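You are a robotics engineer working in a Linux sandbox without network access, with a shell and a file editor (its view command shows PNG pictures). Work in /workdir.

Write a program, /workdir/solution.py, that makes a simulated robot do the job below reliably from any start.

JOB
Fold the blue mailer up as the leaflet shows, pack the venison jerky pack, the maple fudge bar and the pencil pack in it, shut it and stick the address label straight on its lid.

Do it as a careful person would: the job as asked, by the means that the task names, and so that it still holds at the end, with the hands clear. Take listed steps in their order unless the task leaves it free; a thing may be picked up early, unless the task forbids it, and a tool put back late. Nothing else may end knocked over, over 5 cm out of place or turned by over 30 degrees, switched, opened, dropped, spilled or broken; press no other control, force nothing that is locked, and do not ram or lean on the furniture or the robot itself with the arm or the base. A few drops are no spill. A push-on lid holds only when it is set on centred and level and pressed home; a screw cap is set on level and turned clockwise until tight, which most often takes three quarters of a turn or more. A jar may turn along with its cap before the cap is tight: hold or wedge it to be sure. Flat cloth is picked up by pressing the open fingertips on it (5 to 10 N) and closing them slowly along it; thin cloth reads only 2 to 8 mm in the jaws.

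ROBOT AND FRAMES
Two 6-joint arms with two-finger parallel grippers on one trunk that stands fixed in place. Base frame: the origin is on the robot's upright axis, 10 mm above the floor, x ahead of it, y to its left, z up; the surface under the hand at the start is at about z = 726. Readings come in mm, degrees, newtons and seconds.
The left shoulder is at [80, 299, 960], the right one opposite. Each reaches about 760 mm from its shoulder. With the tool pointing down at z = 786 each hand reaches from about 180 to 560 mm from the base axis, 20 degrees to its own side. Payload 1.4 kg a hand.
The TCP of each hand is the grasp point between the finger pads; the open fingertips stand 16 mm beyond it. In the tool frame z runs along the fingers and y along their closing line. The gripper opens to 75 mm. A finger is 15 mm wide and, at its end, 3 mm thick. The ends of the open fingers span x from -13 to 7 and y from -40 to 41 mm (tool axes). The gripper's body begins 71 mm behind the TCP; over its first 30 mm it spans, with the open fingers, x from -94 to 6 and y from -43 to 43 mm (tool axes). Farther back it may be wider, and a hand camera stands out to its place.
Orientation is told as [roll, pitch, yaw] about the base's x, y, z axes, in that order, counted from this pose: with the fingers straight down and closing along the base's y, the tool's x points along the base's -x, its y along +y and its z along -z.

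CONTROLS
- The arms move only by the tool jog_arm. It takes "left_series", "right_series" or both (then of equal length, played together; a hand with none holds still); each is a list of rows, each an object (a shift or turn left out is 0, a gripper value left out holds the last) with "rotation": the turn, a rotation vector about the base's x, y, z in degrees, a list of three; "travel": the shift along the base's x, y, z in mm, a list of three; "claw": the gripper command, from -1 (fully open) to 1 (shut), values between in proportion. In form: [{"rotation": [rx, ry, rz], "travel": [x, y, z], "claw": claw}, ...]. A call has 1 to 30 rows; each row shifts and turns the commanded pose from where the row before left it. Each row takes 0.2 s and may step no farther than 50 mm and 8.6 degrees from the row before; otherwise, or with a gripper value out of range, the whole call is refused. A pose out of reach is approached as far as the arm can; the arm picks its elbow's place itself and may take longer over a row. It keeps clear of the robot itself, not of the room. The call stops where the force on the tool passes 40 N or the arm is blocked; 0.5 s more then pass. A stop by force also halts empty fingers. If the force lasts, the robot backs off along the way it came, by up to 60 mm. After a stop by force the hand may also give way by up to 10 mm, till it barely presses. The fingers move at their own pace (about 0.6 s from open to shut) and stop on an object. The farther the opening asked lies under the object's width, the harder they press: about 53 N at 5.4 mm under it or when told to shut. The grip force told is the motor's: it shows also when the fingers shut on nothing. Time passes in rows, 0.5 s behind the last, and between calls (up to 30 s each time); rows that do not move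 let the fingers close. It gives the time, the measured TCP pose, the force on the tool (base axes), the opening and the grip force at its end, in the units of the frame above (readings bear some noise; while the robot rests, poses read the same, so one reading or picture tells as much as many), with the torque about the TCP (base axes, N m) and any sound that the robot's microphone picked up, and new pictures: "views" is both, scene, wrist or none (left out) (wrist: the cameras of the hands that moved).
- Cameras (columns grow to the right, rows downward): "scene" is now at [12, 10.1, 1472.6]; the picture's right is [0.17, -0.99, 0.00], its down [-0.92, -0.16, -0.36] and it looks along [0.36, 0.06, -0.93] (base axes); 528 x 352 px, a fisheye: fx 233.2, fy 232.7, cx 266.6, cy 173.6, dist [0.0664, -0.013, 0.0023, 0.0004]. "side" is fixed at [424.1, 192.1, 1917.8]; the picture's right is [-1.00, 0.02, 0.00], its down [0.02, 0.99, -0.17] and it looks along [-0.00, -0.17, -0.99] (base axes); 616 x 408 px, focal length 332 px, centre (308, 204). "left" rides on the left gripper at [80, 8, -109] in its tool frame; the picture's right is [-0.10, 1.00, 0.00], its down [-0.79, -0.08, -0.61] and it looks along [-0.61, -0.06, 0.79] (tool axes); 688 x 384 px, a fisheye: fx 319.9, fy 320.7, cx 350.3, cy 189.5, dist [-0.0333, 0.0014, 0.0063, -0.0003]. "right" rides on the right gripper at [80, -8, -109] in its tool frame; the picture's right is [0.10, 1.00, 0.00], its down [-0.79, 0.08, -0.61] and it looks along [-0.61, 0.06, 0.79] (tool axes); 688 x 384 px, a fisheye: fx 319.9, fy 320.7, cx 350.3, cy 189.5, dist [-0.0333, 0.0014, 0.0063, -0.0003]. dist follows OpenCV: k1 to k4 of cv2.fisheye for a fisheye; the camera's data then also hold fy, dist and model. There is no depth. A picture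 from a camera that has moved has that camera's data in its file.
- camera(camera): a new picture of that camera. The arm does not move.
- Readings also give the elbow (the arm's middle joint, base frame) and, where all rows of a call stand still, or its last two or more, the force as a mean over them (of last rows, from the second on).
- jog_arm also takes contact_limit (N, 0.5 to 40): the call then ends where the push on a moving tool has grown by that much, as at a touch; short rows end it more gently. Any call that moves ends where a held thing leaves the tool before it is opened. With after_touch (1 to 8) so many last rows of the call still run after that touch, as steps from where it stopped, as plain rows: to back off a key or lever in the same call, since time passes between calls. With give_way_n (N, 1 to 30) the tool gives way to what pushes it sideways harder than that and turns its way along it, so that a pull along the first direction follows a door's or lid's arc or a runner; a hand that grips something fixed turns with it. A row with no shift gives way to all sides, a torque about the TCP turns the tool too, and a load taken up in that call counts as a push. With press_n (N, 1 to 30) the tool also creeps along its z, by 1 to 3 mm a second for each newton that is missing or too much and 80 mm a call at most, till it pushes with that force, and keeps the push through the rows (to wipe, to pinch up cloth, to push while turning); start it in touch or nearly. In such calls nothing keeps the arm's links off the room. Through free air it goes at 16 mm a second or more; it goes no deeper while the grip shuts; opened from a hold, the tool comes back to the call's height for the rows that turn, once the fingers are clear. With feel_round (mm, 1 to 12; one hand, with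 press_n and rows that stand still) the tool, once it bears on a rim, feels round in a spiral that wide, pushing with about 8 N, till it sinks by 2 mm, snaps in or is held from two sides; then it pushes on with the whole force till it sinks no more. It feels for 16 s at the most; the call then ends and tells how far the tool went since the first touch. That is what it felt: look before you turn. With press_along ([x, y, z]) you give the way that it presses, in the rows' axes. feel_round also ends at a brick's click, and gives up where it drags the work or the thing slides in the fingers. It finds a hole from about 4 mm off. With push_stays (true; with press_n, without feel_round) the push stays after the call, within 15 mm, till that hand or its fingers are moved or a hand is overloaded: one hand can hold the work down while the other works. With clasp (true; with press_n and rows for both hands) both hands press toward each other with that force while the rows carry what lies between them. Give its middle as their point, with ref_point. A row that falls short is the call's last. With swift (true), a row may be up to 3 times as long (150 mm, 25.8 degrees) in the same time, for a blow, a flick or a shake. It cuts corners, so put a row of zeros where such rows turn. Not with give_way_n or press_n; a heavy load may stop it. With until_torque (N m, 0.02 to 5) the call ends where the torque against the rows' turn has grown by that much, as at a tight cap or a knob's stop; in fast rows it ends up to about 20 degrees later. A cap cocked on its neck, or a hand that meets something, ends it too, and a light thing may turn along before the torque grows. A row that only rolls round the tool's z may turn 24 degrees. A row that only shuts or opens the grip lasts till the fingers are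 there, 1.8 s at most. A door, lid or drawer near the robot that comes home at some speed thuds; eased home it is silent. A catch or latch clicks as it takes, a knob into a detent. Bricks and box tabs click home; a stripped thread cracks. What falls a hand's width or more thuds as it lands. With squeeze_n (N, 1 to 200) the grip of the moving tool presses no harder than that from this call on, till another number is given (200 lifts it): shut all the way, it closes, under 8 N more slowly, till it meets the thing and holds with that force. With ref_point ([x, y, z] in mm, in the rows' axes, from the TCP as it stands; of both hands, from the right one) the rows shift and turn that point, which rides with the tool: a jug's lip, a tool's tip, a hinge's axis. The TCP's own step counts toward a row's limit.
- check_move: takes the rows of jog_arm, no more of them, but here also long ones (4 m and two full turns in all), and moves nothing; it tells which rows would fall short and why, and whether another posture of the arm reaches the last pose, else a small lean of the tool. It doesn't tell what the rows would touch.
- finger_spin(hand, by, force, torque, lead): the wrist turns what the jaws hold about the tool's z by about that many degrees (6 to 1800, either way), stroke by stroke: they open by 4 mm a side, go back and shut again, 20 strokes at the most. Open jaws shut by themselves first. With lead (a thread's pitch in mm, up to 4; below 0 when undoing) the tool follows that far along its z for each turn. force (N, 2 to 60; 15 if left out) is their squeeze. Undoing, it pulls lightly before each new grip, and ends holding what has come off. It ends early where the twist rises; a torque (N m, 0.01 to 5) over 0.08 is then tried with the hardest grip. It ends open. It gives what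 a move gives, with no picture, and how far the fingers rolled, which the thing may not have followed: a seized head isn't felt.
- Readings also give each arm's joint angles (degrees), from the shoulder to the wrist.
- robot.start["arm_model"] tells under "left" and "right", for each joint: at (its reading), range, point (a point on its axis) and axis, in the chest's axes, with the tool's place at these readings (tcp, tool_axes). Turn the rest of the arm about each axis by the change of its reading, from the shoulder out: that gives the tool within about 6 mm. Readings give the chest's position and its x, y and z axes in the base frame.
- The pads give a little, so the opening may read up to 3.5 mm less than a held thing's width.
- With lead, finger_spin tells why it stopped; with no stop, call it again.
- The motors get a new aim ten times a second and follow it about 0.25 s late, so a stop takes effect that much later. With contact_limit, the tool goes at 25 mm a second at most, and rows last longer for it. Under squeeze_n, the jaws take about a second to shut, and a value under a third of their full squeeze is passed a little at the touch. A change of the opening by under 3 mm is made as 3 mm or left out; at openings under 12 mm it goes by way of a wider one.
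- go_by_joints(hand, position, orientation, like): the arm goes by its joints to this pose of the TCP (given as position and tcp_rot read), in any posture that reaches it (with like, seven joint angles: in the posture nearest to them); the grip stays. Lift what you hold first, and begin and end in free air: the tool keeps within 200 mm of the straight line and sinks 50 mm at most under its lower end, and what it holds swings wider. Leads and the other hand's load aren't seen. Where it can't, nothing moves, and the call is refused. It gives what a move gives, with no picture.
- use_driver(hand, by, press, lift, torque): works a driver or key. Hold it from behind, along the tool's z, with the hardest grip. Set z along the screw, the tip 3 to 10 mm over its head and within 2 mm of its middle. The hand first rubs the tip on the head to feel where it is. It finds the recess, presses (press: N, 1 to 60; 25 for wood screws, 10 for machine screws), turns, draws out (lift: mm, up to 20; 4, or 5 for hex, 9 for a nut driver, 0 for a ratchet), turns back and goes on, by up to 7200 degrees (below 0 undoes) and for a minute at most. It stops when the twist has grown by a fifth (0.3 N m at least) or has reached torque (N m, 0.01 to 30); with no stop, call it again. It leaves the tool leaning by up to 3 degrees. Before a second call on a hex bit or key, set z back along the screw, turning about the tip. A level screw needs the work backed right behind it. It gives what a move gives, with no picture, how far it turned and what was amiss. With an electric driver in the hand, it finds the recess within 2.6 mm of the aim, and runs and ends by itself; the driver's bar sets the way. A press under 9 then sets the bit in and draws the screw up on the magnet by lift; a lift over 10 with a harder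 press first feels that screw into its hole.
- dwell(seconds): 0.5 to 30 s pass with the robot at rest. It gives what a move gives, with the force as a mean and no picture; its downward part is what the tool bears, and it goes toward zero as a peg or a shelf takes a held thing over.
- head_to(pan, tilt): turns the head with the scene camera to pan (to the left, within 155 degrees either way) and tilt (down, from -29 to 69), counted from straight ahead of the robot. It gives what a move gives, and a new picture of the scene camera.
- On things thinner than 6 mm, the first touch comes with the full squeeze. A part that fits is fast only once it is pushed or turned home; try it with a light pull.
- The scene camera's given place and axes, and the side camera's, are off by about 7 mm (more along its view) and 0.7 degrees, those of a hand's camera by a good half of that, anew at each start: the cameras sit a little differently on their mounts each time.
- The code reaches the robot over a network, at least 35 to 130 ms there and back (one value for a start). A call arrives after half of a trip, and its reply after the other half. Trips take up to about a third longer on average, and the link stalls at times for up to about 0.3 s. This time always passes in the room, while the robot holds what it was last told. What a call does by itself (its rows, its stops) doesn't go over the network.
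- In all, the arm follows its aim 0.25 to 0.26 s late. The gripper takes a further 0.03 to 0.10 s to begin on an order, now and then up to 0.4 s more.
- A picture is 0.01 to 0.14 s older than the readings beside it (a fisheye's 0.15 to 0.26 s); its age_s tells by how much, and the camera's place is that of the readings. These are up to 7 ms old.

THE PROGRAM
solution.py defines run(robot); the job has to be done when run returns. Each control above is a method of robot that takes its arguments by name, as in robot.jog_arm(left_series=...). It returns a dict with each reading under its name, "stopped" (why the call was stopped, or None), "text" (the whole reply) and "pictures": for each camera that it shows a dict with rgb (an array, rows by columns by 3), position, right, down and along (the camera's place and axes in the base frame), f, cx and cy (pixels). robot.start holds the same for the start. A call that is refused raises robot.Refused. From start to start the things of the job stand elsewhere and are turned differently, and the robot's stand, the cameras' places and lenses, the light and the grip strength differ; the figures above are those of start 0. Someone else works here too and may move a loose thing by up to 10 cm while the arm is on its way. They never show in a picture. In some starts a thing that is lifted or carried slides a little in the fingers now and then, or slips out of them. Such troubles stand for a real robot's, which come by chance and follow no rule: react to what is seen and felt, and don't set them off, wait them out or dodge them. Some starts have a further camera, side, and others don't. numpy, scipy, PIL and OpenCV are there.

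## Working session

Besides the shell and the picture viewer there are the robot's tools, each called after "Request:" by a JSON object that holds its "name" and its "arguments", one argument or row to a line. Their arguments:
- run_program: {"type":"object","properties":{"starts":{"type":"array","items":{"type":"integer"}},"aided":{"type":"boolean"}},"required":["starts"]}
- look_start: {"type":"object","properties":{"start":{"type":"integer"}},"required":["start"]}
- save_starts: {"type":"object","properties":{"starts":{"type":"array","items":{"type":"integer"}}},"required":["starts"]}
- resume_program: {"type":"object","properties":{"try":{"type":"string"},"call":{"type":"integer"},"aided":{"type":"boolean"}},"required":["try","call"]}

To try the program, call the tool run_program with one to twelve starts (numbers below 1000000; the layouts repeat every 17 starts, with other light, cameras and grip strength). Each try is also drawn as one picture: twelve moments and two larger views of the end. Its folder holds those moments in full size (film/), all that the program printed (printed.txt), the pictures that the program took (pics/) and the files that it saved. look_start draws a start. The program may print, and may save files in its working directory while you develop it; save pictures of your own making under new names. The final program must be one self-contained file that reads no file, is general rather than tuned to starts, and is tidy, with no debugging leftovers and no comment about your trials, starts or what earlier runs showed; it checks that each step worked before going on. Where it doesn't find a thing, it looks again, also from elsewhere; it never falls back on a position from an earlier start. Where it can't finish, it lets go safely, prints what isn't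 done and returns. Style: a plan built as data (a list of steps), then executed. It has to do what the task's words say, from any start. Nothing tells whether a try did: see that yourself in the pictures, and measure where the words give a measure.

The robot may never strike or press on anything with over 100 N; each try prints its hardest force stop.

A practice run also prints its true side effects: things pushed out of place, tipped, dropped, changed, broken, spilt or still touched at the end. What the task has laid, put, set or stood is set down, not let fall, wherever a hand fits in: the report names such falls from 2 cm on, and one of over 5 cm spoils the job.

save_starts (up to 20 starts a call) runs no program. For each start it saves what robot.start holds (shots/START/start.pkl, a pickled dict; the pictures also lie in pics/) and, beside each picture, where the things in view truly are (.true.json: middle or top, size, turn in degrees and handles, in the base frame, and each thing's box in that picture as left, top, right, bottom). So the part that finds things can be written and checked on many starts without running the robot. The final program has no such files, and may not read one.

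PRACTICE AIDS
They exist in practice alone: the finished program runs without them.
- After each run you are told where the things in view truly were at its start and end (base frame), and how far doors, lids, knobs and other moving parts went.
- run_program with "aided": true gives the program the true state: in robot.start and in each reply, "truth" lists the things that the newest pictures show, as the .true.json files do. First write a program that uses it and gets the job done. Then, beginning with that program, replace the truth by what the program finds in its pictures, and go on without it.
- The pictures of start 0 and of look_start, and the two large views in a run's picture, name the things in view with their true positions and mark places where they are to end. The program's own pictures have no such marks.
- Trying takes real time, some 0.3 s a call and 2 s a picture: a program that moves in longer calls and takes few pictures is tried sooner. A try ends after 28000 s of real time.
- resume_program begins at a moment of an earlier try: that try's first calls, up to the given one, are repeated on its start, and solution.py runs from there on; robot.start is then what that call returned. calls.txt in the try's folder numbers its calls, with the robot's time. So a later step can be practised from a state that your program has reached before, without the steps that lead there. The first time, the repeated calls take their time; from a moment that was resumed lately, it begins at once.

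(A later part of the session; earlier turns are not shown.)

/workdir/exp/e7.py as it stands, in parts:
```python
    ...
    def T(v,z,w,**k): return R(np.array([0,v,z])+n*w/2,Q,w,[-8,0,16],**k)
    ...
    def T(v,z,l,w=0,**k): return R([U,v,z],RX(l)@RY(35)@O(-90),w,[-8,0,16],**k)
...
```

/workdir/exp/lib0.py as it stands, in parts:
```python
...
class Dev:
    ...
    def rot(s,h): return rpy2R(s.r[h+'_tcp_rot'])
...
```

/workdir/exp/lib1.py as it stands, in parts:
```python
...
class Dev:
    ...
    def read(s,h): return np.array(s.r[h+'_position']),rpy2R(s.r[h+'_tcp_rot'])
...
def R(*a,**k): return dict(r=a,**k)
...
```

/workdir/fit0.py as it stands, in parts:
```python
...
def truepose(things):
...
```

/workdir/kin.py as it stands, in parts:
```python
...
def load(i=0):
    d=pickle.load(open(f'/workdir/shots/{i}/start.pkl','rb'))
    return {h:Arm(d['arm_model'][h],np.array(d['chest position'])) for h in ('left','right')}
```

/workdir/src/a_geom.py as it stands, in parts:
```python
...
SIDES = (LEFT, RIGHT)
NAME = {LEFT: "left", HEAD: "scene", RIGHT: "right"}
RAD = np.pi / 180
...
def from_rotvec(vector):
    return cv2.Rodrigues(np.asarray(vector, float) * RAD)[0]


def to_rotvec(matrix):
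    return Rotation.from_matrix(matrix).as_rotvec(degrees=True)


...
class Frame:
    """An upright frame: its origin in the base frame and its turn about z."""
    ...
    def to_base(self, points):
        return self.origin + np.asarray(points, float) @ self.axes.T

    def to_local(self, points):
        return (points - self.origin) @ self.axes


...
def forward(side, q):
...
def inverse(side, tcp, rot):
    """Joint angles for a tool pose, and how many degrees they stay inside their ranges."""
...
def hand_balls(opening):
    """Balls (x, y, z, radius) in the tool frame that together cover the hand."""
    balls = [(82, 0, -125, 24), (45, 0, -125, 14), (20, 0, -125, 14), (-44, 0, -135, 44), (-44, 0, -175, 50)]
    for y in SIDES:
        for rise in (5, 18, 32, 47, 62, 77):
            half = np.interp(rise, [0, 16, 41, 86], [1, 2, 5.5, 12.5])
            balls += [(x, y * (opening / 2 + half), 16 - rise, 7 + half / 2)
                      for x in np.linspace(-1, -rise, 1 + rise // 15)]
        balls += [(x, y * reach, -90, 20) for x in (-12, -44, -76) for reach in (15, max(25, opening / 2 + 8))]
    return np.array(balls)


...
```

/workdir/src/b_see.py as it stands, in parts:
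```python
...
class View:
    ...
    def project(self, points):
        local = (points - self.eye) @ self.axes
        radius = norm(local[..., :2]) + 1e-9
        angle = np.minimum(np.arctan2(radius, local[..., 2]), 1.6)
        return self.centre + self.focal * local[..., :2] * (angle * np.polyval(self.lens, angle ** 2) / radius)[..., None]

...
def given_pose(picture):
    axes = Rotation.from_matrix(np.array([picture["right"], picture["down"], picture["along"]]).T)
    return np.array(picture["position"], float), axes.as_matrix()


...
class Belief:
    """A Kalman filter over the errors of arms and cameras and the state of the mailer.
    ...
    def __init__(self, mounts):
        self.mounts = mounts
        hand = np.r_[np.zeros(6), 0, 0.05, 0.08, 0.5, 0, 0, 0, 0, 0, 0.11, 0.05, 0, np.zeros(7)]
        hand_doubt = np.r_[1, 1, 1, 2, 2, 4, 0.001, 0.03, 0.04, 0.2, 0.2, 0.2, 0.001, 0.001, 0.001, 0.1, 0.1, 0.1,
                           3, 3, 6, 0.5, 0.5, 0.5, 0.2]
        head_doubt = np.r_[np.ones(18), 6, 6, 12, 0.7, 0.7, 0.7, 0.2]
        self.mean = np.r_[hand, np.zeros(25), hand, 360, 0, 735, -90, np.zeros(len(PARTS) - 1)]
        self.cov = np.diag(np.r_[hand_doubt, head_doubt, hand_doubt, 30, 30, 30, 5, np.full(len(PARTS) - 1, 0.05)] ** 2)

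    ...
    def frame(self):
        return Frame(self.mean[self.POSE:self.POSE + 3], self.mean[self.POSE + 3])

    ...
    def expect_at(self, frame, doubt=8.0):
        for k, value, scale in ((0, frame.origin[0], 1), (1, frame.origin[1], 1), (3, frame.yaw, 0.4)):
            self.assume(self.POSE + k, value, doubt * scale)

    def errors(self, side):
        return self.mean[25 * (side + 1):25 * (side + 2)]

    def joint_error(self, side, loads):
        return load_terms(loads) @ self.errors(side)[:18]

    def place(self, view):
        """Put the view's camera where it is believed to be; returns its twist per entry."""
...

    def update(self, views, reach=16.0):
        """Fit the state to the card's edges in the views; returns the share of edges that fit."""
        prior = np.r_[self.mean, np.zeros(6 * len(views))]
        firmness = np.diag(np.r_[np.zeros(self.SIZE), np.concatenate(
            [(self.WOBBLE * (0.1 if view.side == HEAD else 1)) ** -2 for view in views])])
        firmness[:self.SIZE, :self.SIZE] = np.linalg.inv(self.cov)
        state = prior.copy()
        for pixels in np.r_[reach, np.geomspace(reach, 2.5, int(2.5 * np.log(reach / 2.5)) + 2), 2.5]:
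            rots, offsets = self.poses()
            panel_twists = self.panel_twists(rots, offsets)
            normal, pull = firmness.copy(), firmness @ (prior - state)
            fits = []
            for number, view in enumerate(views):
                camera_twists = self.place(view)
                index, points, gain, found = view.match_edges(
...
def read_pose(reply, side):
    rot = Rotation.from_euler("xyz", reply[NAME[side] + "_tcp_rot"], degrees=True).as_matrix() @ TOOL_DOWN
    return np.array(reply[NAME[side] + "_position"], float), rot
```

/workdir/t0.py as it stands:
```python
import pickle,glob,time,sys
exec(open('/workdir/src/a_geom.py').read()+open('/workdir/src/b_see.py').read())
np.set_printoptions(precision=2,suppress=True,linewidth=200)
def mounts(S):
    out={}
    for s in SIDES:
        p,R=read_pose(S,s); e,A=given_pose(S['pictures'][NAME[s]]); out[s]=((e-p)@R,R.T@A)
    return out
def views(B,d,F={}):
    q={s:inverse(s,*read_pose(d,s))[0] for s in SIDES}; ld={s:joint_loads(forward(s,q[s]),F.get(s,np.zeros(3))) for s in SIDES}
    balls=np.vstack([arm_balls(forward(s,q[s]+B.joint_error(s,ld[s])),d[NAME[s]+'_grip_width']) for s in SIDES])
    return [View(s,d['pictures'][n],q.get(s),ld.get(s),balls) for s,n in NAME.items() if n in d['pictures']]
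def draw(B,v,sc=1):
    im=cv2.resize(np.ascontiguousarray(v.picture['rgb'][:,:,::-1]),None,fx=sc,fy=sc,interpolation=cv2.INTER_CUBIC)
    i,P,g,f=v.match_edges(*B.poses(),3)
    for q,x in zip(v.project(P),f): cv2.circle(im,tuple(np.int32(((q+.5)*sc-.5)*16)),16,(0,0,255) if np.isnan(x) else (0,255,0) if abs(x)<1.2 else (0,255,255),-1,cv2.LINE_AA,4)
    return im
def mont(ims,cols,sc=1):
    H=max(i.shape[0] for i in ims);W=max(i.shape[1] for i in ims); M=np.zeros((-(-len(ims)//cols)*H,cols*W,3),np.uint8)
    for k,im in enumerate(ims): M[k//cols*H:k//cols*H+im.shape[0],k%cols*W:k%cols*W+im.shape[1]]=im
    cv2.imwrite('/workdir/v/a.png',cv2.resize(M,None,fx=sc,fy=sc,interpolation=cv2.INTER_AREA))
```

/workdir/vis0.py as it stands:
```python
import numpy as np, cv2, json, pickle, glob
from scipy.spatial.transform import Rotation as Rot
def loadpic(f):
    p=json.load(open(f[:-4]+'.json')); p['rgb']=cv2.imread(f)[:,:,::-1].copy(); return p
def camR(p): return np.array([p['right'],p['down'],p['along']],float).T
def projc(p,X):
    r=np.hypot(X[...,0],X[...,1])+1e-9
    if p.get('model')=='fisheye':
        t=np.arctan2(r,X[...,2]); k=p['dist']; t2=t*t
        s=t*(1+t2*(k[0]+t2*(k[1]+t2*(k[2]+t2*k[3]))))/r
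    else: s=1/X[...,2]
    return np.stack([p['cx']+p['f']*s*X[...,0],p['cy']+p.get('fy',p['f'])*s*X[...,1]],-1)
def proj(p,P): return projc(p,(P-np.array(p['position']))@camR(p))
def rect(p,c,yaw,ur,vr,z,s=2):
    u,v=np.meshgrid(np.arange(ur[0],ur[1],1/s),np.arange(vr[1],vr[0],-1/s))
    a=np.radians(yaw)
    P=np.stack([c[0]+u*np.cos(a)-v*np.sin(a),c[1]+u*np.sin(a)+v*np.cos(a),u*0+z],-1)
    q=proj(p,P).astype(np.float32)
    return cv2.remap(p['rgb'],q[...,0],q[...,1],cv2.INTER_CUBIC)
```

```bash
cd /workdir; python3 - <<'E'
from t0 import *
ims=[]
for st in (3,16):
  D=[pickle.load(open(f,'rb')) for f in sorted(glob.glob(f'runs/006_start{st}/s*_cal.pkl'))]
  for d in D:
    if st==3:
      h=list(d['pictures'])[0]; print(h,d[h+'_position'],d[h+'_tcp_rot'],d[h+'_grip_width'])
  ims+=[list(d['pictures'].values())[0]['rgb'][:,:,::-1] for d in (D[0],D[15])]
mont(ims,2)
E
```

```text
right [343.3, -154.1, 940.9] [0.0, 16.5, 0.2] 0.0
right [441.6, -153.7, 893.5] [0.3, 7.4, 0.0] 0.0
right [491.6, -154.0, 811.8] [0.5, 2.3, 0.0] 0.0
right [542.2, -216.2, 799.5] [0.3, -12.7, -0.2] 0.0
right [403.1, -256.4, 809.8] [-0.2, 16.9, -0.1] 0.0
right [353.9, -306.6, 811.4] [4.7, 14.0, -0.6] 0.0
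right [273.0, -226.2, 810.6] [0.1, 12.3, 0.2] 0.0
right [342.1, -215.3, 861.2] [0.3, 7.0, 79.8] 0.0
right [340.9, -321.3, 793.5] [0.8, -14.1, 79.5] 0.0
right [421.9, -154.6, 843.2] [0.2, -23.0, 60.5] 0.0
right [340.6, -256.1, 802.7] [30.3, -11.3, -6.3] 0.0
right [343.0, -95.2, 824.5] [0.5, -2.7, -29.4] 0.0
right [281.7, -155.1, 842.0] [0.4, -32.6, -0.1] 0.0
left [361.9, 172.7, 933.4] [-1.7, 12.5, -0.7] 0.0
left [449.7, 177.8, 891.2] [-0.6, 6.1, 0.2] 0.0
left [493.1, 177.5, 812.5] [-0.3, 2.5, 0.0] 0.0
left [543.5, 238.8, 799.2] [-0.3, -12.2, 0.2] 0.0
left [402.0, 280.2, 809.6] [0.0, 17.4, 0.5] 0.0
left [342.0, 349.5, 812.4] [-0.4, 17.9, 0.5] 0.0
left [271.8, 251.1, 812.1] [0.1, 12.9, -0.2] 0.0
left [342.6, 240.1, 861.9] [-0.3, 7.4, -79.7] 0.0
left [343.9, 350.5, 791.8] [-0.1, -12.3, -79.5] 0.0
left [424.6, 180.4, 841.7] [-0.1, -22.5, -60.1] 0.0
left [342.2, 280.3, 801.5] [-30.2, -10.9, 5.9] 0.0
left [342.7, 118.1, 821.9] [-0.3, -2.4, 29.8] 0.0
left [282.3, 179.5, 841.4] [-0.1, -32.0, 0.2] 0.0
```

View /workdir/v/a.png

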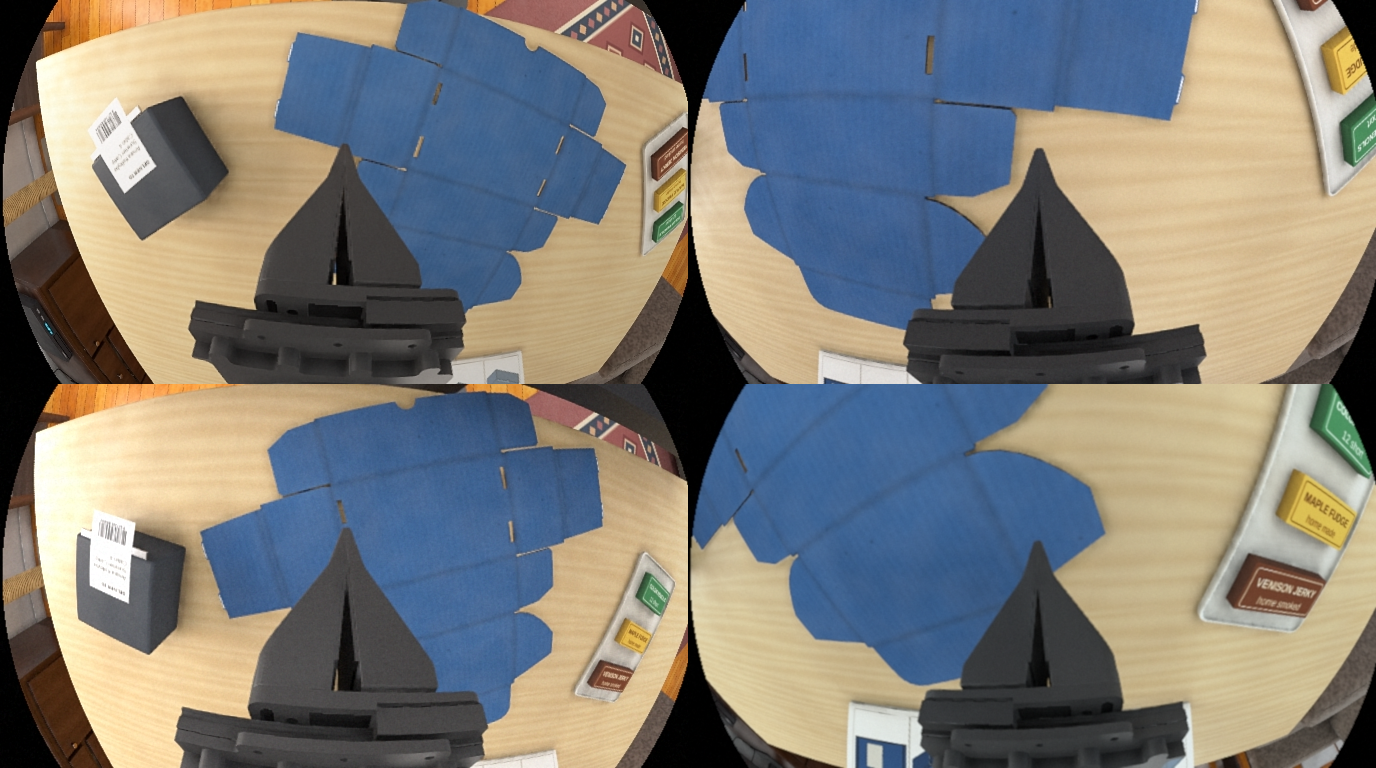

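```bash
cd /workdir; python3 - <<'E'
import re
s=open('src/a_geom.py').read()
s=s.replace("""        balls += [(x, y * reach, -90, 20) for x in (-12, -44, -76) for reach in (15, max(25, opening / 2 + 8))]
""","""        balls += [(x, y * reach, -90, 20) for x in (-12, -44, -76) for reach in (15, max(25, opening / 2 + 8))]
""")
open('src/a_geom.py','w').write(s)
s=open('src/b_see.py').read()
s=s.replace("np.r_[1, 1, 1, 2, 2, 4, 0.001","np.r_[1.5, 3, 5, 7, 3, 4, 0.001")
open('src/b_see.py','w').write(s)
E
cat > t1.py <<'E'
from t0 import *
from fit0 import truepose
for st in (11,16,3):
    S=pickle.load(open(f'shots/{st}/start.pkl','rb')); B=Belief(mounts(S))
    D=[pickle.load(open(f,'rb')) for f in sorted(glob.glob(f'runs/006_start{st}/s*_cal.pkl'))]
    c,yaw=truepose({t['name']:t for d in D for t in d['truth']}); B.expect_at(Frame(c+[5,-5,0],yaw+1),20)
    m0,c0=B.mean.copy(),B.cov.copy()
    ims=[]; sh=[]; t=time.time(); W=[]
    for d in D:
        V=views(B,d); sh.append(B.update(V,40)); W.append(V[0].wobble)
    print(st,time.time()-t,np.array(sh)); print(B.mean[75:79],c,yaw,np.sqrt(np.diag(B.cov))[75:79]); print(B.errors(-1),'\n',B.errors(1),'\n',np.sqrt(np.diag(B.cov))[:25])
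    pickle.dump((B.mounts,B.mean,B.cov),open(f'v/b{st}.pkl','wb'))
    m=B.mean.copy(); W=[]; B.WOBBLE=Belief.WOBBLE*10
    for d in D:
        B.mean=m.copy(); B.cov=np.eye(B.SIZE)*1e-8; V=views(B,d); B.update(V,10); w=V[0].wobble; W.append(np.r_[w,w[:3]+np.cross(w[3:]*RAD,[0,-15,150])])
    print('wobble rms',np.sqrt((np.array(W)**2).mean(0)))
    for d in (D[0],D[15]):
        v=views(B,d)[0]; B.place(v); a=forward(v.side,v.joints+B.joint_error(v.side,v.loads)); q=v.project(a.tcp+a.rot@[6,0,16.])
        dark=v.rgb.max(-1); rows=np.arange(125,170); lo=np.median(dark[215:235,315:330]); 
        bg=np.median(dark[125:135,335:360]); cov=np.clip((bg-dark[125:170,325:370])/(bg-lo),0,1); cov[cov<.25]=0; wd=cov.sum(1); r=np.interp(4,np.maximum.accumulate(wd),rows); k=int(r)+4-125
        print('tip',q,(cov[k]@np.arange(325,370))/wd[k],r,'mountz',B.errors(v.side)[20],'width',(dark[270,230:470]<lo+30).sum())
E
python3 t1.py
```

```text
11 2.436314105987549 [1.  1.  0.9 1.  0.8 0.9 0.9 0.8 0.7 0.9 0.9 0.9 0.8 0.9 1.  0.9 1.  0.9 1.  0.9 0.9 0.7 1.  0.9 0.8 0.7]
[350.2  -3.  725.4 -89.1] [351.8  -4.  727.5] -88.85707978237899 [0.6 0.8 1.  0.1]
[ 0.7 -0.8  0.4 -0.7  1.1 -2.8  0.   0.   0.1  0.4 -0.  -0.   0.  -0.   0.   0.1  0.  -0.  -1.  -2.6 -9.7 -0.3 -0.1  0.   0. ] 
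 [ 0.2 -1.1  0.7 -0.5  1.1  3.4  0.   0.   0.1  0.5 -0.  -0.   0.  -0.   0.   0.1  0.  -0.   1.3  1.1  1.8 -0.1 -0.2 -0.2 -0. ] 
 [0.1 0.3 0.2 0.2 0.1 0.5 0.  0.  0.  0.1 0.2 0.2 0.  0.  0.  0.1 0.1 0.1 1.1 0.6 0.7 0.1 0.3 0.4 0.1]
wobble rms [0.7 0.7 0.5 0.1 0.1 0.1 0.7 0.5 0.5]
tip [350.1 146.8] 351.53235063047373 147.66868307309426 mountz 1.8206671410995339 width 155
tip [351.7 156. ] 333.8174290616492 141.5280556776391 mountz -9.658775591536676 width 140
16 2.3734374046325684 [0.9 0.9 0.9 1.  0.8 0.9 0.9 0.9 0.7 0.9 0.9 0.9 0.8 0.9 1.  1.  1.  0.8 0.9 0.9 0.9 0.6 0.9 0.9 0.8 0.6]
[306.3 -70.2 739.9 -73.1] [315.  -69.2 738.5] -72.7013900012907 [0.6 0.8 1.  0.1]
[ 0.6 -1.1  0.3  0.9  0.7  1.1  0.   0.   0.1  0.4 -0.1  0.   0.  -0.   0.   0.1  0.1  0.  -0.1 -1.2 -6.1  0.2  0.2  0.1 -0.1] 
 [-0.4 -1.4  0.8  1.4  0.2  2.2  0.   0.1  0.1  0.5 -0.2 -0.   0.  -0.   0.   0.1  0.  -0.   1.6  2.   7.1 -0.4  0.4  0.2  0. ] 
 [0.1 0.3 0.3 0.2 0.1 0.5 0.  0.  0.  0.1 0.2 0.2 0.  0.  0.  0.1 0.1 0.1 1.1 0.6 0.7 0.1 0.3 0.4 0.1]
wobble rms [0.8 0.7 0.9 0.2 0.2 0.1 0.8 0.5 0.9]
tip [346.3 142.2] 345.96636305156653 143.0800336198825 mountz 7.066869862786102 width 166
tip [348.9 155.1] 349.3973975389384 156.77412632795713 mountz -6.065423311485383 width 141
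3 2.355257749557495 [1.  1.  1.  1.  0.9 1.  0.8 0.9 0.7 0.9 0.9 0.8 0.9 1.  0.8 0.8 0.9 0.8 0.9 0.9 0.8 0.7 0.9 0.8 0.6 0.8]
[367.1  38.  742.1 -99.9] [374.9  26.2 736.5] -102.37363326678594 [0.6 0.9 1.1 0.1]
[-2.4  0.6 -3.2  7.8 -1.1  2.1  0.   0.1  0.1  0.7  0.   0.   0.   0.  -0.  -0.   0.1  0.   1.7 -4.6  4.9 -0.4 -0.5  0.6  0.1] 
 [ 2.3 -2.1 -0.  -1.1  0.7  2.9  0.   0.1  0.1  0.5 -0.1  0.   0.  -0.  -0.   0.1 -0.   0.   3.7  4.7 -6.5 -0.4  0.  -0.2  0.1] 
 [0.1 0.3 0.3 0.3 0.1 0.5 0.  0.  0.  0.1 0.2 0.2 0.  0.  0.  0.1 0.1 0.1 1.1 0.7 0.7 0.1 0.3 0.4 0.1]
wobble rms [2.5 1.8 2.  0.2 0.3 0.3 2.9 1.9 2. ]
tip [345.6 140.1] 343.94017197635407 143.38465950705123 mountz -6.506440597848696 width 157
tip [348.3 156.8] 347.5866456563693 147.51588395782156 mountz 4.888492467958729 width 158
```

```bash
cd /workdir; python3 - <<'E'
s=open('src/b_see.py').read()
s=s.replace("def update(self, views, reach=16.0):","def update(self, views, reach=16.0, prior=None):")
s=s.replace("""        prior = np.r_[self.mean, np.zeros(6 * len(views))]
""","""        mean, cov = prior or (self.mean, self.cov)
        prior = np.r_[mean, np.zeros(6 * len(views))]
""").replace("np.linalg.inv(self.cov)\n        state = prior.copy()","np.linalg.inv(cov)\n        state = np.concatenate([self.mean] + [view.wobble for view in views])")
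open('src/b_see.py','w').write(s)
s=open('t1.py').read()
s=s.replace("ims=[]; sh=[];","ims=[]; AV=[]; sh=[];").replace("W.append(V[0].wobble)\n","AV+=V\n    print(B.update(AV,6,(m0,c0)))\n")
open('t1.py','w').write(s)
E
python3 t1.py
```

```text
0.8658606793321819
11 3.5350534915924072 [1.  1.  0.9 1.  0.8 0.9 0.9 0.8 0.7 0.9 0.9 0.9 0.8 0.9 1.  0.9 1.  0.9 1.  0.9 0.9 0.7 1.  0.9 0.8 0.7]
[350.1  -2.9 725.3 -89.1] [351.8  -4.  727.5] -88.85707978237899 [0.6 0.8 1.  0.1]
[ 0.6 -0.8  0.4 -0.7  1.1 -2.8  0.   0.   0.1  0.4 -0.  -0.   0.  -0.   0.   0.1  0.  -0.  -1.  -2.6 -9.7 -0.3 -0.1  0.   0. ] 
 [ 0.2 -1.1  0.7 -0.5  1.1  3.4  0.   0.   0.1  0.5 -0.  -0.   0.  -0.   0.   0.1  0.  -0.   1.2  1.1  1.8 -0.1 -0.2 -0.2 -0. ] 
 [0.1 0.3 0.3 0.2 0.1 0.5 0.  0.  0.  0.1 0.2 0.2 0.  0.  0.  0.1 0.1 0.1 1.1 0.6 0.7 0.1 0.3 0.4 0.1]
wobble rms [0.7 0.7 0.5 0.1 0.1 0.1 0.7 0.5 0.5]
tip [350.1 146.8] 351.53235063047373 147.66868307309426 mountz 1.786429575834282 width 155
tip [351.6 156. ] 333.8174290616492 141.5280556776391 mountz -9.703313421894551 width 140
0.851279967492889
16 3.561312198638916 [0.9 0.9 0.9 1.  0.8 0.9 0.9 0.9 0.7 0.9 0.9 0.9 0.8 0.9 1.  1.  1.  0.8 0.9 0.9 0.9 0.6 0.9 0.9 0.8 0.6]
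[306.2 -70.3 739.9 -73.1] [315.  -69.2 738.5] -72.7013900012907 [0.6 0.8 1.  0.1]
[ 0.6 -1.1  0.3  0.9  0.7  1.1  0.   0.   0.1  0.4 -0.1  0.   0.  -0.   0.   0.1  0.1  0.  -0.2 -1.2 -6.1  0.2  0.2  0.1 -0.1] 
 [-0.4 -1.5  0.8  1.4  0.2  2.2  0.   0.1  0.1  0.5 -0.2 -0.   0.  -0.   0.   0.1  0.  -0.   1.6  2.   7.  -0.4  0.4  0.2  0. ] 
 [0.1 0.3 0.3 0.2 0.1 0.5 0.  0.  0.  0.1 0.2 0.2 0.  0.  0.  0.1 0.1 0.1 1.1 0.6 0.7 0.1 0.3 0.4 0.1]
wobble rms [0.8 0.7 0.9 0.2 0.2 0.1 0.8 0.5 0.9]
tip [346.2 142.1] 345.96636305156653 143.0800336198825 mountz 7.014593846307273 width 166
tip [349.  155.1] 349.3973975389384 156.77412632795713 mountz -6.116606061131169 width 141
0.8163379233345739
3 3.5547170639038086 [1.  1.  1.  1.  0.9 1.  0.8 0.9 0.7 0.9 0.9 0.8 0.9 1.  0.8 0.8 0.9 0.8 0.9 0.9 0.8 0.7 0.9 0.8 0.6 0.8]
[365.   39.9 742.1 -99.6] [374.9  26.2 736.5] -102.37363326678594 [0.6 0.8 1.1 0.1]
[-3.  -0.7 -1.8  7.3 -1.1  1.1  0.   0.1  0.1  0.7  0.  -0.   0.  -0.  -0.  -0.   0.1 -0.  -0.1 -3.5  6.7 -0.3  0.   0.   0. ] 
 [ 2.7 -2.1 -0.  -1.1  0.7  3.   0.   0.1  0.1  0.5 -0.1  0.   0.  -0.  -0.   0.1 -0.   0.   3.8  4.8 -6.7 -0.4  0.  -0.2  0.1] 
 [0.1 0.3 0.3 0.2 0.1 0.5 0.  0.  0.  0.1 0.2 0.2 0.  0.  0.  0.1 0.1 0.1 1.1 0.6 0.7 0.1 0.3 0.4 0.1]
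wobble rms [2.3 2.  1.9 0.2 0.3 0.3 2.8 2.1 2. ]
tip [345.3 139.9] 343.94017197635407 143.38465950705123 mountz -6.693660129757215 width 157
tip [349.9 154.8] 347.5866456563693 147.51588395782156 mountz 6.698113575625049 width 158
```

```bash
cd /workdir; python3 - <<'E'
from t0 import *
for st in (16,3):
  D=[pickle.load(open(f,'rb')) for f in sorted(glob.glob(f'runs/006_start{st}/s*_cal.pkl'))]
  print([[(t['centre'][:2],t['yaw']) for t in d['truth'] if t['name']=='blue mailer'] for d in D][::2])
  S=pickle.load(open(f'shots/{st}/start.pkl','rb')); print(S['chest position'],S['chest axes'],D[5]['chest position'],D[5]['chest axes'])
  for s in SIDES: print(np.array(S['arm_model'][NAME[s]]['point'])[:2].ravel(),np.array(S['arm_model'][NAME[s]]['axis'])[0], mounts(S)[s][0])
  for d in D[::6]:
      h=list(d['pictures'])[0]; s=-1 if h=='left' else 1; p,R=read_pose(d,s); e,A=given_pose(d['pictures'][h]); print(h,(e-p)@R,to_rotvec(mounts(S)[s][1].T@R.T@A),d['pictures'][h]['f'],S['pictures'][h]['f'],d['pictures'][h].get('age_s'))
E
cat fitc.py | cut -c1-200 | head -40
```

```text
[[([315.0, -69.0], -73.0)], [([315.0, -69.0], -73.0)], [([315.0, -69.0], -73.0)], [([315.0, -69.0], -73.0)], [([315.0, -69.0], -73.0)], [([315.0, -69.0], -73.0)], [([315.0, -69.0], -73.0)], [([315.0, -69.0], -73.0)], [([315.0, -69.0], -73.0)], [([315.0, -69.0], -73.0)], [([315.0, -69.0], -73.0)], [([315.0, -69.0], -73.0)], [([315.0, -69.0], -73.0)]]
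[-0.1, -0.0, 960.2] [[1.0, 0.0, 0.0], [0.0, 1.0, 0.0], [0.0, 0.0, 1.0]] [-0.1, -0.0, 960.2] [[1.0, 0.0, 0.0], [0.0, 1.0, 0.0], [0.0, 0.0, 1.0]]
[ 60.  300.  -40.9  74.5 313.8   0. ] [ 0.  0. -1.] [  80.39    7.64 -109.48]
[  60.  -300.   -40.9   74.2 -285.9    0. ] [0. 0. 1.] [  79.88   -8.09 -108.53]
right [  79.82   -8.41 -108.96] [-0.05 -0.01 -0.06] 319.9 319.9 0.18
right [  79.81   -8.35 -108.61] [-0.07  0.04 -0.  ] 319.9 319.9 0.153
right [  79.69   -8.23 -108.7 ] [-0.06 -0.01  0.01] 319.9 319.9 0.156
left [  80.37    7.82 -109.69] [ 0.06 -0.    0.02] 319.9 319.9 0.232
left [  80.24    8.07 -109.27] [-0.   -0.04  0.01] 319.9 319.9 0.221
[[([375.0, 26.0], -102.0)], [([375.0, 26.0], -102.0)], [([375.0, 26.0], -102.0)], [([375.0, 26.0], -102.0)], [([375.0, 26.0], -102.0)], [([375.0, 26.0], -102.0)], [([375.0, 26.0], -102.0)], [([375.0, 26.0], -102.0)], [([375.0, 26.0], -102.0)], [([375.0, 26.0], -102.0)], [([375.0, 26.0], -102.0)], [([375.0, 26.0], -102.0)], [([375.0, 26.0], -102.0)]]
[0.1, -0.1, 960.1] [[1.0, -0.0002, 0.0], [0.0002, 1.0, 0.0], [0.0, 0.0, 1.0]] [0.1, 0.1, 960.1] [[1.0, 0.0, 0.0], [0.0, 1.0, -0.0003], [0.0, 0.0003, 1.0]]
[ 60.  300.  -40.9  79.8 302.5   0. ] [ 0.  0. -1.] [  80.18    7.68 -109.78]
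[  60.  -300.   -40.9   72.8 -284.7    0. ] [0. 0. 1.] [  79.62   -8.65 -108.71]
right [  79.89   -8.64 -108.69] [ 0.07 -0.04 -0.05] 319.9 319.9 0.203
right [  79.84   -8.32 -108.8 ] [ 0.02 -0.1  -0.01] 319.9 319.9 0.196
right [  79.78   -8.36 -108.77] [ 0.04 -0.01  0.01] 319.9 319.9 0.175
left [  80.69    7.61 -109.56] [-0.07  0.01  0.03] 319.9 319.9 0.243
left [  80.16    7.71 -109.79] [ 0.01  0.03 -0.03] 319.9 319.9 0.233
from kin import *
import glob,re
from scipy.optimize import least_squares
np.set_printoptions(precision=1,suppress=True,linewidth=200)
D=pickle.load(open(glob.glob('runs/019*/probe.pkl')[0],'rb')); A=load(11)
B=[];O=[]
for p,R,mv,t,l in D:
    m=re.search(r"row 2: the arm would meet the (robot|other).*?short by ([\d.]+) mm",t)
    if not m or 'row 1' in t: continue
    e=p+np.array(mv)*(1-float(m[2])/400)
    (B if m[1]=='robot' else O).append((e,R,l))
P=np.array([b[0] for b in B]);R=np.array([b[1] for b in B])
def chain(P,R,x):
    t=np.linspace(0,1,15)[:,None]; pts=[];rad=[]
    for c in x.reshape(-1,5):
        pts.append(np.array([c[0],0,c[1]])*(1-t)+np.array([c[2],0,c[3]])*t); rad+= [c[4]]*15
    return P[:,None]+np.einsum('nij,kj->nki',R,np.vstack(pts)),np.array(rad)
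Po=np.array([b[0] for b in O]);Ro=np.array([b[1] for b in O]);Pl=np.array([b[2][0] for b in O]);Rl=np.array([b[2][1] for b in O])
def res(x):
    S,r=chain(P,R,x[3:])
    d=np.hypot(np.maximum(S[...,0]-x[0],0),np.maximum(np.maximum(x[1]-S[...,2],S[...,2]-x[2]),0))-r
    a,r=chain(Po,Ro,x[3:]);b,_=chain(Pl,Rl,x[3:])
    e=(np.linalg.norm(a[:,:,None]-b[:,None],axis=3)-r[:,None]-r).min((1,2))
    return np.r_[d.min(1),e]
best=None;rng=np.random.default_rng(0)
for k in range(6):
    x0=np.r_[160,840,895, 0,0,-20,-70,30, -44,-100,-44,-205,55, -44,-90,-44,-120,65]+rng.normal(0,10,18)*(k>0)
    o=least_squares(res,x0,loss='soft_l1',f_scale=2,max_nfev=40)
    if best is None or o.cost<best.cost: best=o
o=best
print(o.x[:3],'\n',o.x[3:].reshape(-1,5),np.percentile(o.fun[:len(P)],[0,5,25,75,95,100]),np.percentile(o.fun[len(P):],[0,5,25,75,95,100]))
```

```bash
cd /workdir; cat > t2.py <<'E'
from t0 import *
from fit0 import truepose
from scipy.optimize import least_squares
np.set_printoptions(precision=1,suppress=True,linewidth=200)
OBS={}
for st in (11,16,3):
    B=Belief(None); B.mounts,B.mean,B.cov=pickle.load(open(f'v/b{st}.pkl','rb'))
    D=[pickle.load(open(f,'rb')) for f in sorted(glob.glob(f'runs/006_start{st}/s*_cal.pkl'))]
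    c,yaw=truepose({t['name']:t for d in D for t in d['truth']}); T=Frame(c-[0,0,1.2],yaw)
    m=B.mean.copy(); B.WOBBLE=Belief.WOBBLE*20
    for d in D:
        B.mean=m.copy(); B.cov=np.eye(B.SIZE)*1e-8; V=views(B,d); B.update(V,20); v=V[0]
        OBS.setdefault((st,v.side),[]).append((v.joints,v.loads,T.to_base(B.frame.to_local(v.eye)),T.axes@B.frame.axes.T@v.axes,B.mounts[v.side]))
pickle.dump(OBS,open('v/obs.pkl','wb'))
E
python3 t2.py; cat > t3.py <<'E'
from t0 import *
from scipy.optimize import least_squares
np.set_printoptions(precision=1,suppress=True,linewidth=200)
OBS=pickle.load(open('v/obs.pkl','rb'))
def res(x,O,s,free):
    r=[]
    for q,ld,e,A,m in O:
        a=forward(s,q+x[:6]+ld*[0,.045,.08,.47,0,0]+np.tanh(ld/.05)*[0,0,0,.08,.03,0]); R=a.rot@m[1]
        G=from_rotvec(x[15:18]); c=np.array([360,0,730]); p=a.tcp+a.rot@m[0]+R@x[6:9]
        r.append(np.r_[c+G@(p-c)+x[12:15]-e,5*to_rotvec(G@R@from_rotvec(x[9:12])@A.T)])
    return np.r_[np.ravel(r),x[6:9]/5,x[9:12]/.5,x[12:18]/free]
for (st,s),O in OBS.items():
  for free in ([.01]*6,[30,30,30,3,3,.01]):
    o=least_squares(res,np.zeros(18),args=(O,s,np.array(free))); print(st,s,'%.2f'%np.sqrt((o.fun[:78]**2).mean()),o.x)
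E
python3 t3.py
```

```text
11 1 0.75 [ 0.1 -1.   0.2 -0.2  1.2  3.1  0.7  2.1  2.3  0.  -0.1 -0.1  0.  -0.  -0.  -0.   0.   0. ]
11 1 0.60 [ 0.3 -0.9  0.7 -0.4  1.   3.2  0.8  1.8  1.6  0.1 -0.1 -0.1  4.  -1.2  1.7 -0.  -0.4  0. ]
11 -1 0.73 [ 0.6 -0.9  0.1 -0.4  1.2 -2.6 -1.8 -2.3 -9.1 -0.2 -0.1 -0.  -0.  -0.   0.   0.  -0.   0. ]
11 -1 0.48 [ 0.2 -0.6  0.4 -0.8  1.2 -3.  -0.8 -2.5 -9.7 -0.2 -0.1 -0.1  1.2 -4.1  3.  -0.1 -0.3  0. ]
16 1 1.68 [-0.4 -0.1 -1.3  2.1  0.3  1.8  1.3  2.9 10.8 -0.3  0.4  0.3  0.  -0.  -0.   0.   0.   0. ]
16 1 0.57 [ 0.1 -0.2  0.5  1.4  0.1  2.3  1.7  2.8  7.  -0.1  0.4  0.2 13.7 -1.1  3.6  0.2 -1.2  0. ]
16 -1 1.21 [-0.1 -0.2 -0.9  1.1  0.7  0.9 -0.2 -0.8 -4.3  0.2  0.1  0.1  0.   0.  -0.  -0.   0.  -0. ]
16 -1 0.83 [ 0.3 -0.7  0.2  0.7  0.6  1.2 -0.2 -1.3 -5.9  0.3  0.1  0.1  6.8  0.6 -0.3  0.  -0.3 -0. ]
3 1 1.28 [ 0.3 -1.7  1.5 -2.7  0.7  3.2  4.1  2.1 -6.7 -0.4 -0.1 -0.2 -0.  -0.   0.  -0.  -0.  -0. ]
3 1 0.70 [ 0.2 -0.2 -0.1 -2.1  0.6  3.1  4.3  3.4 -4.9 -0.2 -0.1 -0.2 -4.8 -0.7  3.9  0.1 -0.7 -0. ]
3 -1 3.85 [-0.7  2.8 -6.   8.3 -1.   0.6  0.7 -0.3 12.6 -0.   0.  -0.   0.   0.  -0.  -0.   0.  -0. ]
3 -1 2.23 [ 0.1  0.1 -2.5  8.  -1.1  1.4 -0.7 -1.5  6.1 -0.   0.   0.1 20.8  2.2 -8.3 -0.2 -0.5 -0. ]
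```

```bash
cd /workdir; cat >> t3.py <<'E'
  if (st,s) in ((3,-1),(16,1),(3,1)):
    x=o.x
    for q,ld,e,A,m in O:
        a=forward(s,q); R=A@from_rotvec(x[9:12]).T@m[1].T; p=e-R@(m[0]+m[1]@x[6:9])
        print(q.round(0),'dp',p-a.tcp,'dr',to_rotvec(R@a.rot.T),'dq',inverse(s,p,R)[0]-q)
E
python3 t3.py | grep dp
```

```text
[22. 31. 82. 87. 82. 20.] dp [ 2.5 -3.8  1.3] dr [-1.6  0.6 -2. ] dq [-0.7  0.8 -1.3  1.4  0.8  1.7]
[18. 46. 63. 82. 86. 18.] dp [ 1.9 -1.1  0.9] dr [-1.   1.  -2.1] dq [-0.3  1.6 -2.7  2.3  0.3  1.9]
[17. 59. 57. 71. 88. 17.] dp [ 1.2 -1.2  0.7] dr [-0.8  1.2 -2.2] dq [-0.3  1.8 -3.2  2.7  0.2  1.9]
[10. 52. 70. 50. 91. 10.] dp [-1.2 -1.1  0.6] dr [-0.3  2.1 -2.1] dq [-0.2  1.9 -3.5  3.8  0.2  1.8]
[ 6. 49. 83. 70. 88.  6.] dp [2.5 0.6 1.2] dr [-1.   0.9 -1.9] dq [-0.1  1.3 -2.2  1.9  0.2  2. ]
[ -5.  37. 104.  61.  91.  -4.] dp [2.6 1.7 1.5] dr [-0.5  0.9 -2.2] dq [-0.1  1.  -1.8  1.6 -0.3  2.1]
[ 15.  22. 126.  49.  86.  14.] dp [ 3.  -2.7  0.4] dr [-1.1  0.8 -2.1] dq [-0.9  1.1 -1.3  1.2  0.4  1.3]
[ 31.  17. 117.  54.  99. -48.] dp [ 0.3 -6.  -0. ] dr [-1.1  0.3 -2.4] dq [-1.   0.8 -0.6  0.9  0.5  1.4]
[ -2.  13. 137.  29.  82. -81.] dp [-2.2 -0.6 -1. ] dr [ 0.3  1.5 -2.2] dq [-0.4  1.1 -1.1  1.3 -0.2  1.9]
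[ 22.  20. 113.  32.  79. -36.] dp [-1.8 -5.9 -2.3] dr [-0.6  1.9 -2.1] dq [-0.8  0.9 -0.9  1.7  0.1  1.3]
[ -9.  18. 134.  24.  59.  -6.] dp [0.5 2.5 0.2] dr [ 0.9  2.3 -1.8] dq [ 0.   1.2 -1.2  1.3 -0.4  2.1]
[ 31.  25. 112.  43.  88.  61.] dp [ 2.2 -6.1 -0.9] dr [-1.2  0.9 -2. ] dq [-0.9  0.7 -0.8  1.5  0.5  1.1]
[ 43. -11. 149.  21. 109.  40.] dp [ 2.4 -8.3 -4.6] dr [-0.5  0.6 -2. ] dq [-1.9  0.7  0.5 -0.5 -0.   0.1]
[21. 34. 74. 87. 84. 20.] dp [-0.   1.6 -3. ] dr [-0.7 -2.8 -2.5] dq [ 0.3 -2.6  3.6 -3.7  0.9  3.2]
[18. 51. 52. 84. 87. 18.] dp [ 0.1  3.6 -1.4] dr [-0.4 -2.3 -2.8] dq [ 0.4 -2.8  4.7 -4.1  0.8  3.3]
[17. 63. 47. 72. 89. 17.] dp [-0.4  3.1 -2. ] dr [-0.1 -2.  -2.8] dq [ 0.3 -2.9  5.7 -4.7  0.6  3.2]
[10. 55. 64. 48. 92. 10.] dp [-0.4  1.4  0.7] dr [ 0.5 -1.8 -3. ] dq [ 0.1 -2.1  3.9 -3.5  0.5  3. ]
[ 6. 51. 76. 70. 88.  6.] dp [ 1.1  2.3 -3.6] dr [-1.3 -2.5 -2.6] dq [ 0.3 -1.9  3.3 -3.8  0.7  3.2]
[-3. 38. 98. 58. 86. -3.] dp [ 3.1  3.4 -1.2] dr [-1.  -2.6 -2.6] dq [ 0.4 -1.9  2.4 -3.3  0.2  3.1]
[ 14.  24. 121.  47.  87.  14.] dp [ 1.9  1.6 -2.2] dr [-0.8 -2.7 -2.8] dq [ 0.3 -1.8  2.1 -3.   0.8  3.3]
[ 27.  20. 111.  54.  95. -53.] dp [-2.1  1.9  0.9] dr [ 0.1 -2.8 -3. ] dq [ 0.7 -1.7  2.  -2.4  0.9  3.8]
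[ -4.  17. 129.  32.  76. -83.] dp [-1.8 -0.6  3.1] dr [-0.3 -1.6 -2.7] dq [-0.  -2.2  2.1 -2.2  0.3  2.7]
[ 19.  24. 108.  31.  75. -39.] dp [-2.4  0.2  2.6] dr [ 0.6 -1.2 -2.8] dq [ 0.2 -1.9  2.5 -2.7  0.8  3.1]
[ -8.  19. 132.  19.  59.  -2.] dp [-0.9 -1.5  2.4] dr [-0.2 -0.6 -2.5] dq [-0.4 -1.8  1.9 -2.   0.5  2.4]
[ 31.  28. 106.  44.  92.  60.] dp [0.6 4.  0.9] dr [ 0.5 -2.2 -3. ] dq [ 0.7 -1.7  2.2 -2.5  0.9  3.7]
[ 40.  -7. 147.  14. 110.  36.] dp [-1.4  3.9  3.7] dr [ 2.5 -2.  -2.8] dq [ 1.1 -2.   1.5 -1.2  1.3  4. ]
[18. 33. 76. 83. 85. 17.] dp [ 3.1 11.   7.5] dr [1.  5.4 1.9] dq [-2.2  5.1 -7.8  8.2 -0.5 -0.4]
[15. 50. 55. 81. 88. 15.] dp [-7.  -0.6  4. ] dr [0.5 6.  0.6] dq [ -0.2   6.3 -10.6  10.2  -1.1   0.3]
[14. 62. 50. 71. 89. 14.] dp [-12.8  -4.    2.2] dr [0.3 6.4 0.3] dq [  0.4   6.2 -10.8  10.9  -1.3   0.5]
[ 7. 55. 64. 49. 91.  7.] dp [-10.5  -0.4  -1.6] dr [-0.5  7.   0.4] dq [ -0.3   5.8 -10.6  11.6  -1.3   0.4]
[ 3. 51. 76. 70. 89.  3.] dp [ 1.2 -2.7  8.2] dr [-0.5  5.7  1.5] dq [-0.2  5.6 -9.7  9.7 -1.1  0.9]
[-8. 40. 97. 62. 92. -7.] dp [ 5.2 -4.7  8.3] dr [-1.8  5.3  2.1] dq [-0.1  5.2 -8.4  8.8 -1.7  1.5]
[ 10.  23. 122.  48.  88.   9.] dp [5.8 2.4 7.1] dr [0.1 5.5 1.8] dq [-1.5  4.9 -6.8  7.4 -0.8  0.2]
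[ 23.  18. 113.  53.  96. -57.] dp [1.2 6.7 0.3] dr [1.5 5.4 1.9] dq [-1.7  4.9 -5.8  6.5 -0.7  0.1]
[ -9.  19. 128.  33.  78. -88.] dp [-0.3 -5.8 -1.7] dr [-2.3  5.8  1.6] dq [ 0.2  4.7 -6.1  7.1 -1.5  1.9]
[ 16.  23. 109.  32.  74. -42.] dp [-0.4  8.4 -5.5] dr [0.5 6.4 1.3] dq [-1.7  4.9 -6.6  8.  -1.2 -0.2]
[-13.  21. 129.  23.  59.  -8.] dp [ 3.9 -4.7  1.7] dr [-2.6  5.8  1.4] dq [ 0.3  4.4 -5.9  6.7 -1.1  2. ]
[ 27.  26. 109.  43.  92.  57.] dp [ 4.4 11.8  0.2] dr [1.7 5.5 1.6] dq [-2.5  4.4 -6.1  7.3 -0.9 -1. ]
[ 35. -11. 150.  13. 108.  31.] dp [  3.2  13.5 -11.4] dr [2.  5.6 1. ] dq [-4.4  5.4 -3.1  2.7 -2.6 -2.6]
```

```bash
cd /workdir; cat > t3.py <<'E'
from t0 import *
from scipy.optimize import least_squares
np.set_printoptions(precision=1,suppress=True,linewidth=200)
OBS=pickle.load(open('v/obs.pkl','rb'))
def res(x,O,s,free):
    r=[]
    for q,ld,e,A,m in O:
        a0=forward(s,q); a=forward(s,q+x[:6]+ld*[0,.045,.08,.47,0,0]*(1+x[19])+np.tanh(ld/.05)*[0,0,0,.08,.03,0]); R=a.rot@m[1]
        G=from_rotvec(x[15:18]); c=np.array([360,0,730]); p=a.tcp+x[18]*(a.tcp-a0.tcp)+a.rot@m[0]+R@x[6:9]
        r.append(np.r_[c+G@(p-c)+x[12:15]-e,5*to_rotvec(G@R@from_rotvec(x[9:12])@A.T)])
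    return np.r_[np.ravel(r),x[6:9]/5,x[9:12]/.5,x[12:]/free]
for (st,s),O in OBS.items():
  for free in ([30,30,30,.01,.01,.01,.001,1],[30,30,30,.01,.01,.01,1,1]):
    o=least_squares(res,np.zeros(20),args=(O,s,np.array(free)),loss='soft_l1'); print(st,s,'%.2f'%np.sqrt((o.fun[:78]**2).mean()),o.x[np.r_[:15,18,19]])
    if (st,s)==(3,-1) and free[6]<1: print(o.fun[:78].reshape(-1,6).T)
E
python3 t3.py; grep -n "" runs/006_start3/calls.txt | sed -n 12,22p | cut -c1-200; python3 - <<'E'
import pickle,glob
D=[pickle.load(open(f,'rb')) for f in sorted(glob.glob(f'/workdir/runs/006_start3/s*_cal.pkl'))]
for d in D[12:17]: print(d['t'],d['left_ft_force'],d['right_position'],d['stopped'],[l[:150] for l in d['text'].split('\n') if not l.startswith(('t:','left_','right_','chest','head pan','stops so'))])
E
```

```text
11 1 0.65 [ 0.3 -1.4  0.6 -0.3  1.2  3.2  0.9  1.8  1.8 -0.  -0.1 -0.1  2.4 -0.7 -0.8 -0.   0.1]
11 1 0.65 [ 0.3 -1.4  0.7 -0.3  1.2  3.2  1.   1.8  1.7 -0.  -0.1 -0.1  2.4 -0.8 -0.8 -0.1  0.1]
11 -1 0.50 [ 0.2 -1.   0.4 -0.7  1.2 -3.  -0.8 -2.6 -9.7 -0.2 -0.1 -0.1 -0.  -4.1  0.8  0.   0. ]
11 -1 0.49 [ 0.2 -1.   0.4 -0.6  1.2 -3.  -1.3 -2.8 -9.4 -0.2 -0.1 -0.  -0.2 -4.5  0.8  0.2 -0. ]
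16 1 0.82 [ 0.  -1.5  0.5  1.6  0.2  2.2  1.6  2.5  7.4 -0.3  0.4  0.2  9.4 -1.2 -3.9 -0.   0.1]
16 1 0.81 [ 0.  -1.6  0.6  1.6  0.2  2.2  1.7  2.5  7.4 -0.3  0.4  0.2  9.3 -1.2 -3.9 -0.1  0.1]
16 -1 0.85 [ 0.2 -1.   0.3  0.8  0.7  1.2 -0.2 -0.8 -6.1  0.2  0.1  0.1  5.7  0.  -2.6 -0.  -0.2]
16 -1 0.85 [ 0.2 -1.1  0.5  0.8  0.7  1.2 -0.3 -0.8 -6.2  0.2  0.1  0.1  5.5  0.2 -2.6 -0.1 -0.2]
3 1 0.77 [ 0.2 -0.9 -0.2 -1.9  0.7  3.   4.3  3.2 -4.5 -0.3 -0.1 -0.2 -7.4 -0.8 -0.2 -0.   0.1]
3 1 0.76 [ 0.2 -0.8 -0.3 -1.9  0.7  3.1  4.6  3.6 -4.8 -0.3 -0.1 -0.1 -6.9 -0.9 -0.3 -0.1  0.1]
3 -1 2.43 [ -0.3  -0.9  -1.5   7.3  -1.1   1.1  -0.3  -0.8   6.2  -0.1  -0.    0.   21.7   0.5 -10.1   0.    0.3]
[[-1.5  5.7 10.9  5.5  2.3 -0.1 -1.2 -0.4  0.6 -2.1  0.3 -2.4 -1.7]
 [-5.2  4.7  7.4  1.8  1.8  0.  -1.3  0.6  0.3 -2.6 -0.2 -2.1 -1.3]
 [-0.1  0.6  0.4 -2.6  0.3 -0.1 -0.6  0.5 -0.1  0.1 -0.5  0.4  0.3]
 [-0.3  0.6  1.  -0.3  0.2  1.5 -0.2 -1.6  1.6 -0.4 -0.4  0.   0.2]
 [ 1.4 -0.3 -1.3 -2.3 -0.3 -0.2 -0.5  0.5 -0.   1.9  1.1  1.2  0.3]
 [-0.9  5.1  6.4  4.4  1.8 -1.3 -0.4 -1.4 -0.7 -0.6 -0.6 -0.2 -0.7]]
3 -1 2.35 [ -0.4  -0.5  -2.    7.4  -1.1   1.1  -0.   -0.4   6.3  -0.   -0.   -0.   21.9   0.5 -11.1   0.1   0.3]
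12:12 28.2 s jog_arm
13:13 30.6 s jog_arm
14:14 33.2 s jog_arm
15:15 36.8 s jog_arm
16:16 38.9 s jog_arm
17:17 40.7 s jog_arm
18:18 42.5 s jog_arm
19:19 44.1 s jog_arm
20:20 46.1 s jog_arm
21:21 47.9 s jog_arm
22:22 49.9 s jog_arm
33.2 [-1.5, -0.3, 0.6] [281.7, -155.1, 842.0] None ["right joints allow a turn about the tool's z of: [80.0, -130.0]"]
38.9 [-5.3, 2.0, -2.8] [266.2, -581.1, 954.0] None ['left hand out of reach, approached as far as the arm can: row 8 (row 8: joint 4 at its end (1 is at the shoulder); short by 11.0 mm and 1.0 degrees)', "left joints allow a turn about the tool's z of: [140.0, -100.0]"]
40.7 [-5.5, 1.0, -0.9] [266.2, -581.0, 954.0] None ["left joints allow a turn about the tool's z of: [130.0, -100.0]"]
42.5 [-6.1, 1.5, 0.2] [266.2, -581.0, 954.0] None ["left joints allow a turn about the tool's z of: [130.0, -100.0]"]
44.1 [0.3, -0.1, -1.2] [266.2, -581.0, 954.0] None ["left joints allow a turn about the tool's z of: [130.0, -110.0]"]
```

```bash
cd /workdir; python3 - <<'E'
from t0 import *
st=3
B=Belief(None); B.mounts,B.mean,B.cov=pickle.load(open(f'v/b{st}.pkl','rb'))
D=[pickle.load(open(f,'rb')) for f in sorted(glob.glob(f'runs/006_start{st}/s*_cal.pkl'))]
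m=B.mean.copy(); B.WOBBLE=Belief.WOBBLE*20; ims=[]
for d in D[13:17]:
    B.mean=m.copy(); B.cov=np.eye(B.SIZE)*1e-8; V=views(B,d); print(B.update(V,20),V[0].wobble,d['left_position'],d['left_tcp_rot'],d['left_joint angles']); ims.append(draw(B,V[0]))
mont(ims,2)
E
```

```text
0.9162995594713657 [ 5.82  1.47  0.6  -0.38  0.01 -0.31] [361.9, 172.7, 933.4] [-1.7, 12.5, -0.7] [18.0, 32.9, 0.0, 76.0, 82.5, 84.7, 16.9]
0.8783783783783784 [-4.49 -4.29 -2.03 -0.11 -0.63  0.7 ] [449.7, 177.8, 891.2] [-0.6, 6.1, 0.2] [14.9, 49.9, 0.0, 54.9, 81.0, 87.8, 15.0]
0.765625 [-7.67 -7.67 -5.08  0.03 -0.85  0.87] [493.1, 177.5, 812.5] [-0.3, 2.5, 0.0] [14.1, 61.8, 0.0, 49.7, 70.9, 89.1, 14.1]
0.9790209790209791 [-1.68 -0.46 -6.62  0.35 -0.5   0.58] [543.5, 238.8, 799.2] [-0.3, -12.2, 0.2] [7.0, 55.1, 0.0, 64.2, 48.6, 91.3, 7.0]
```

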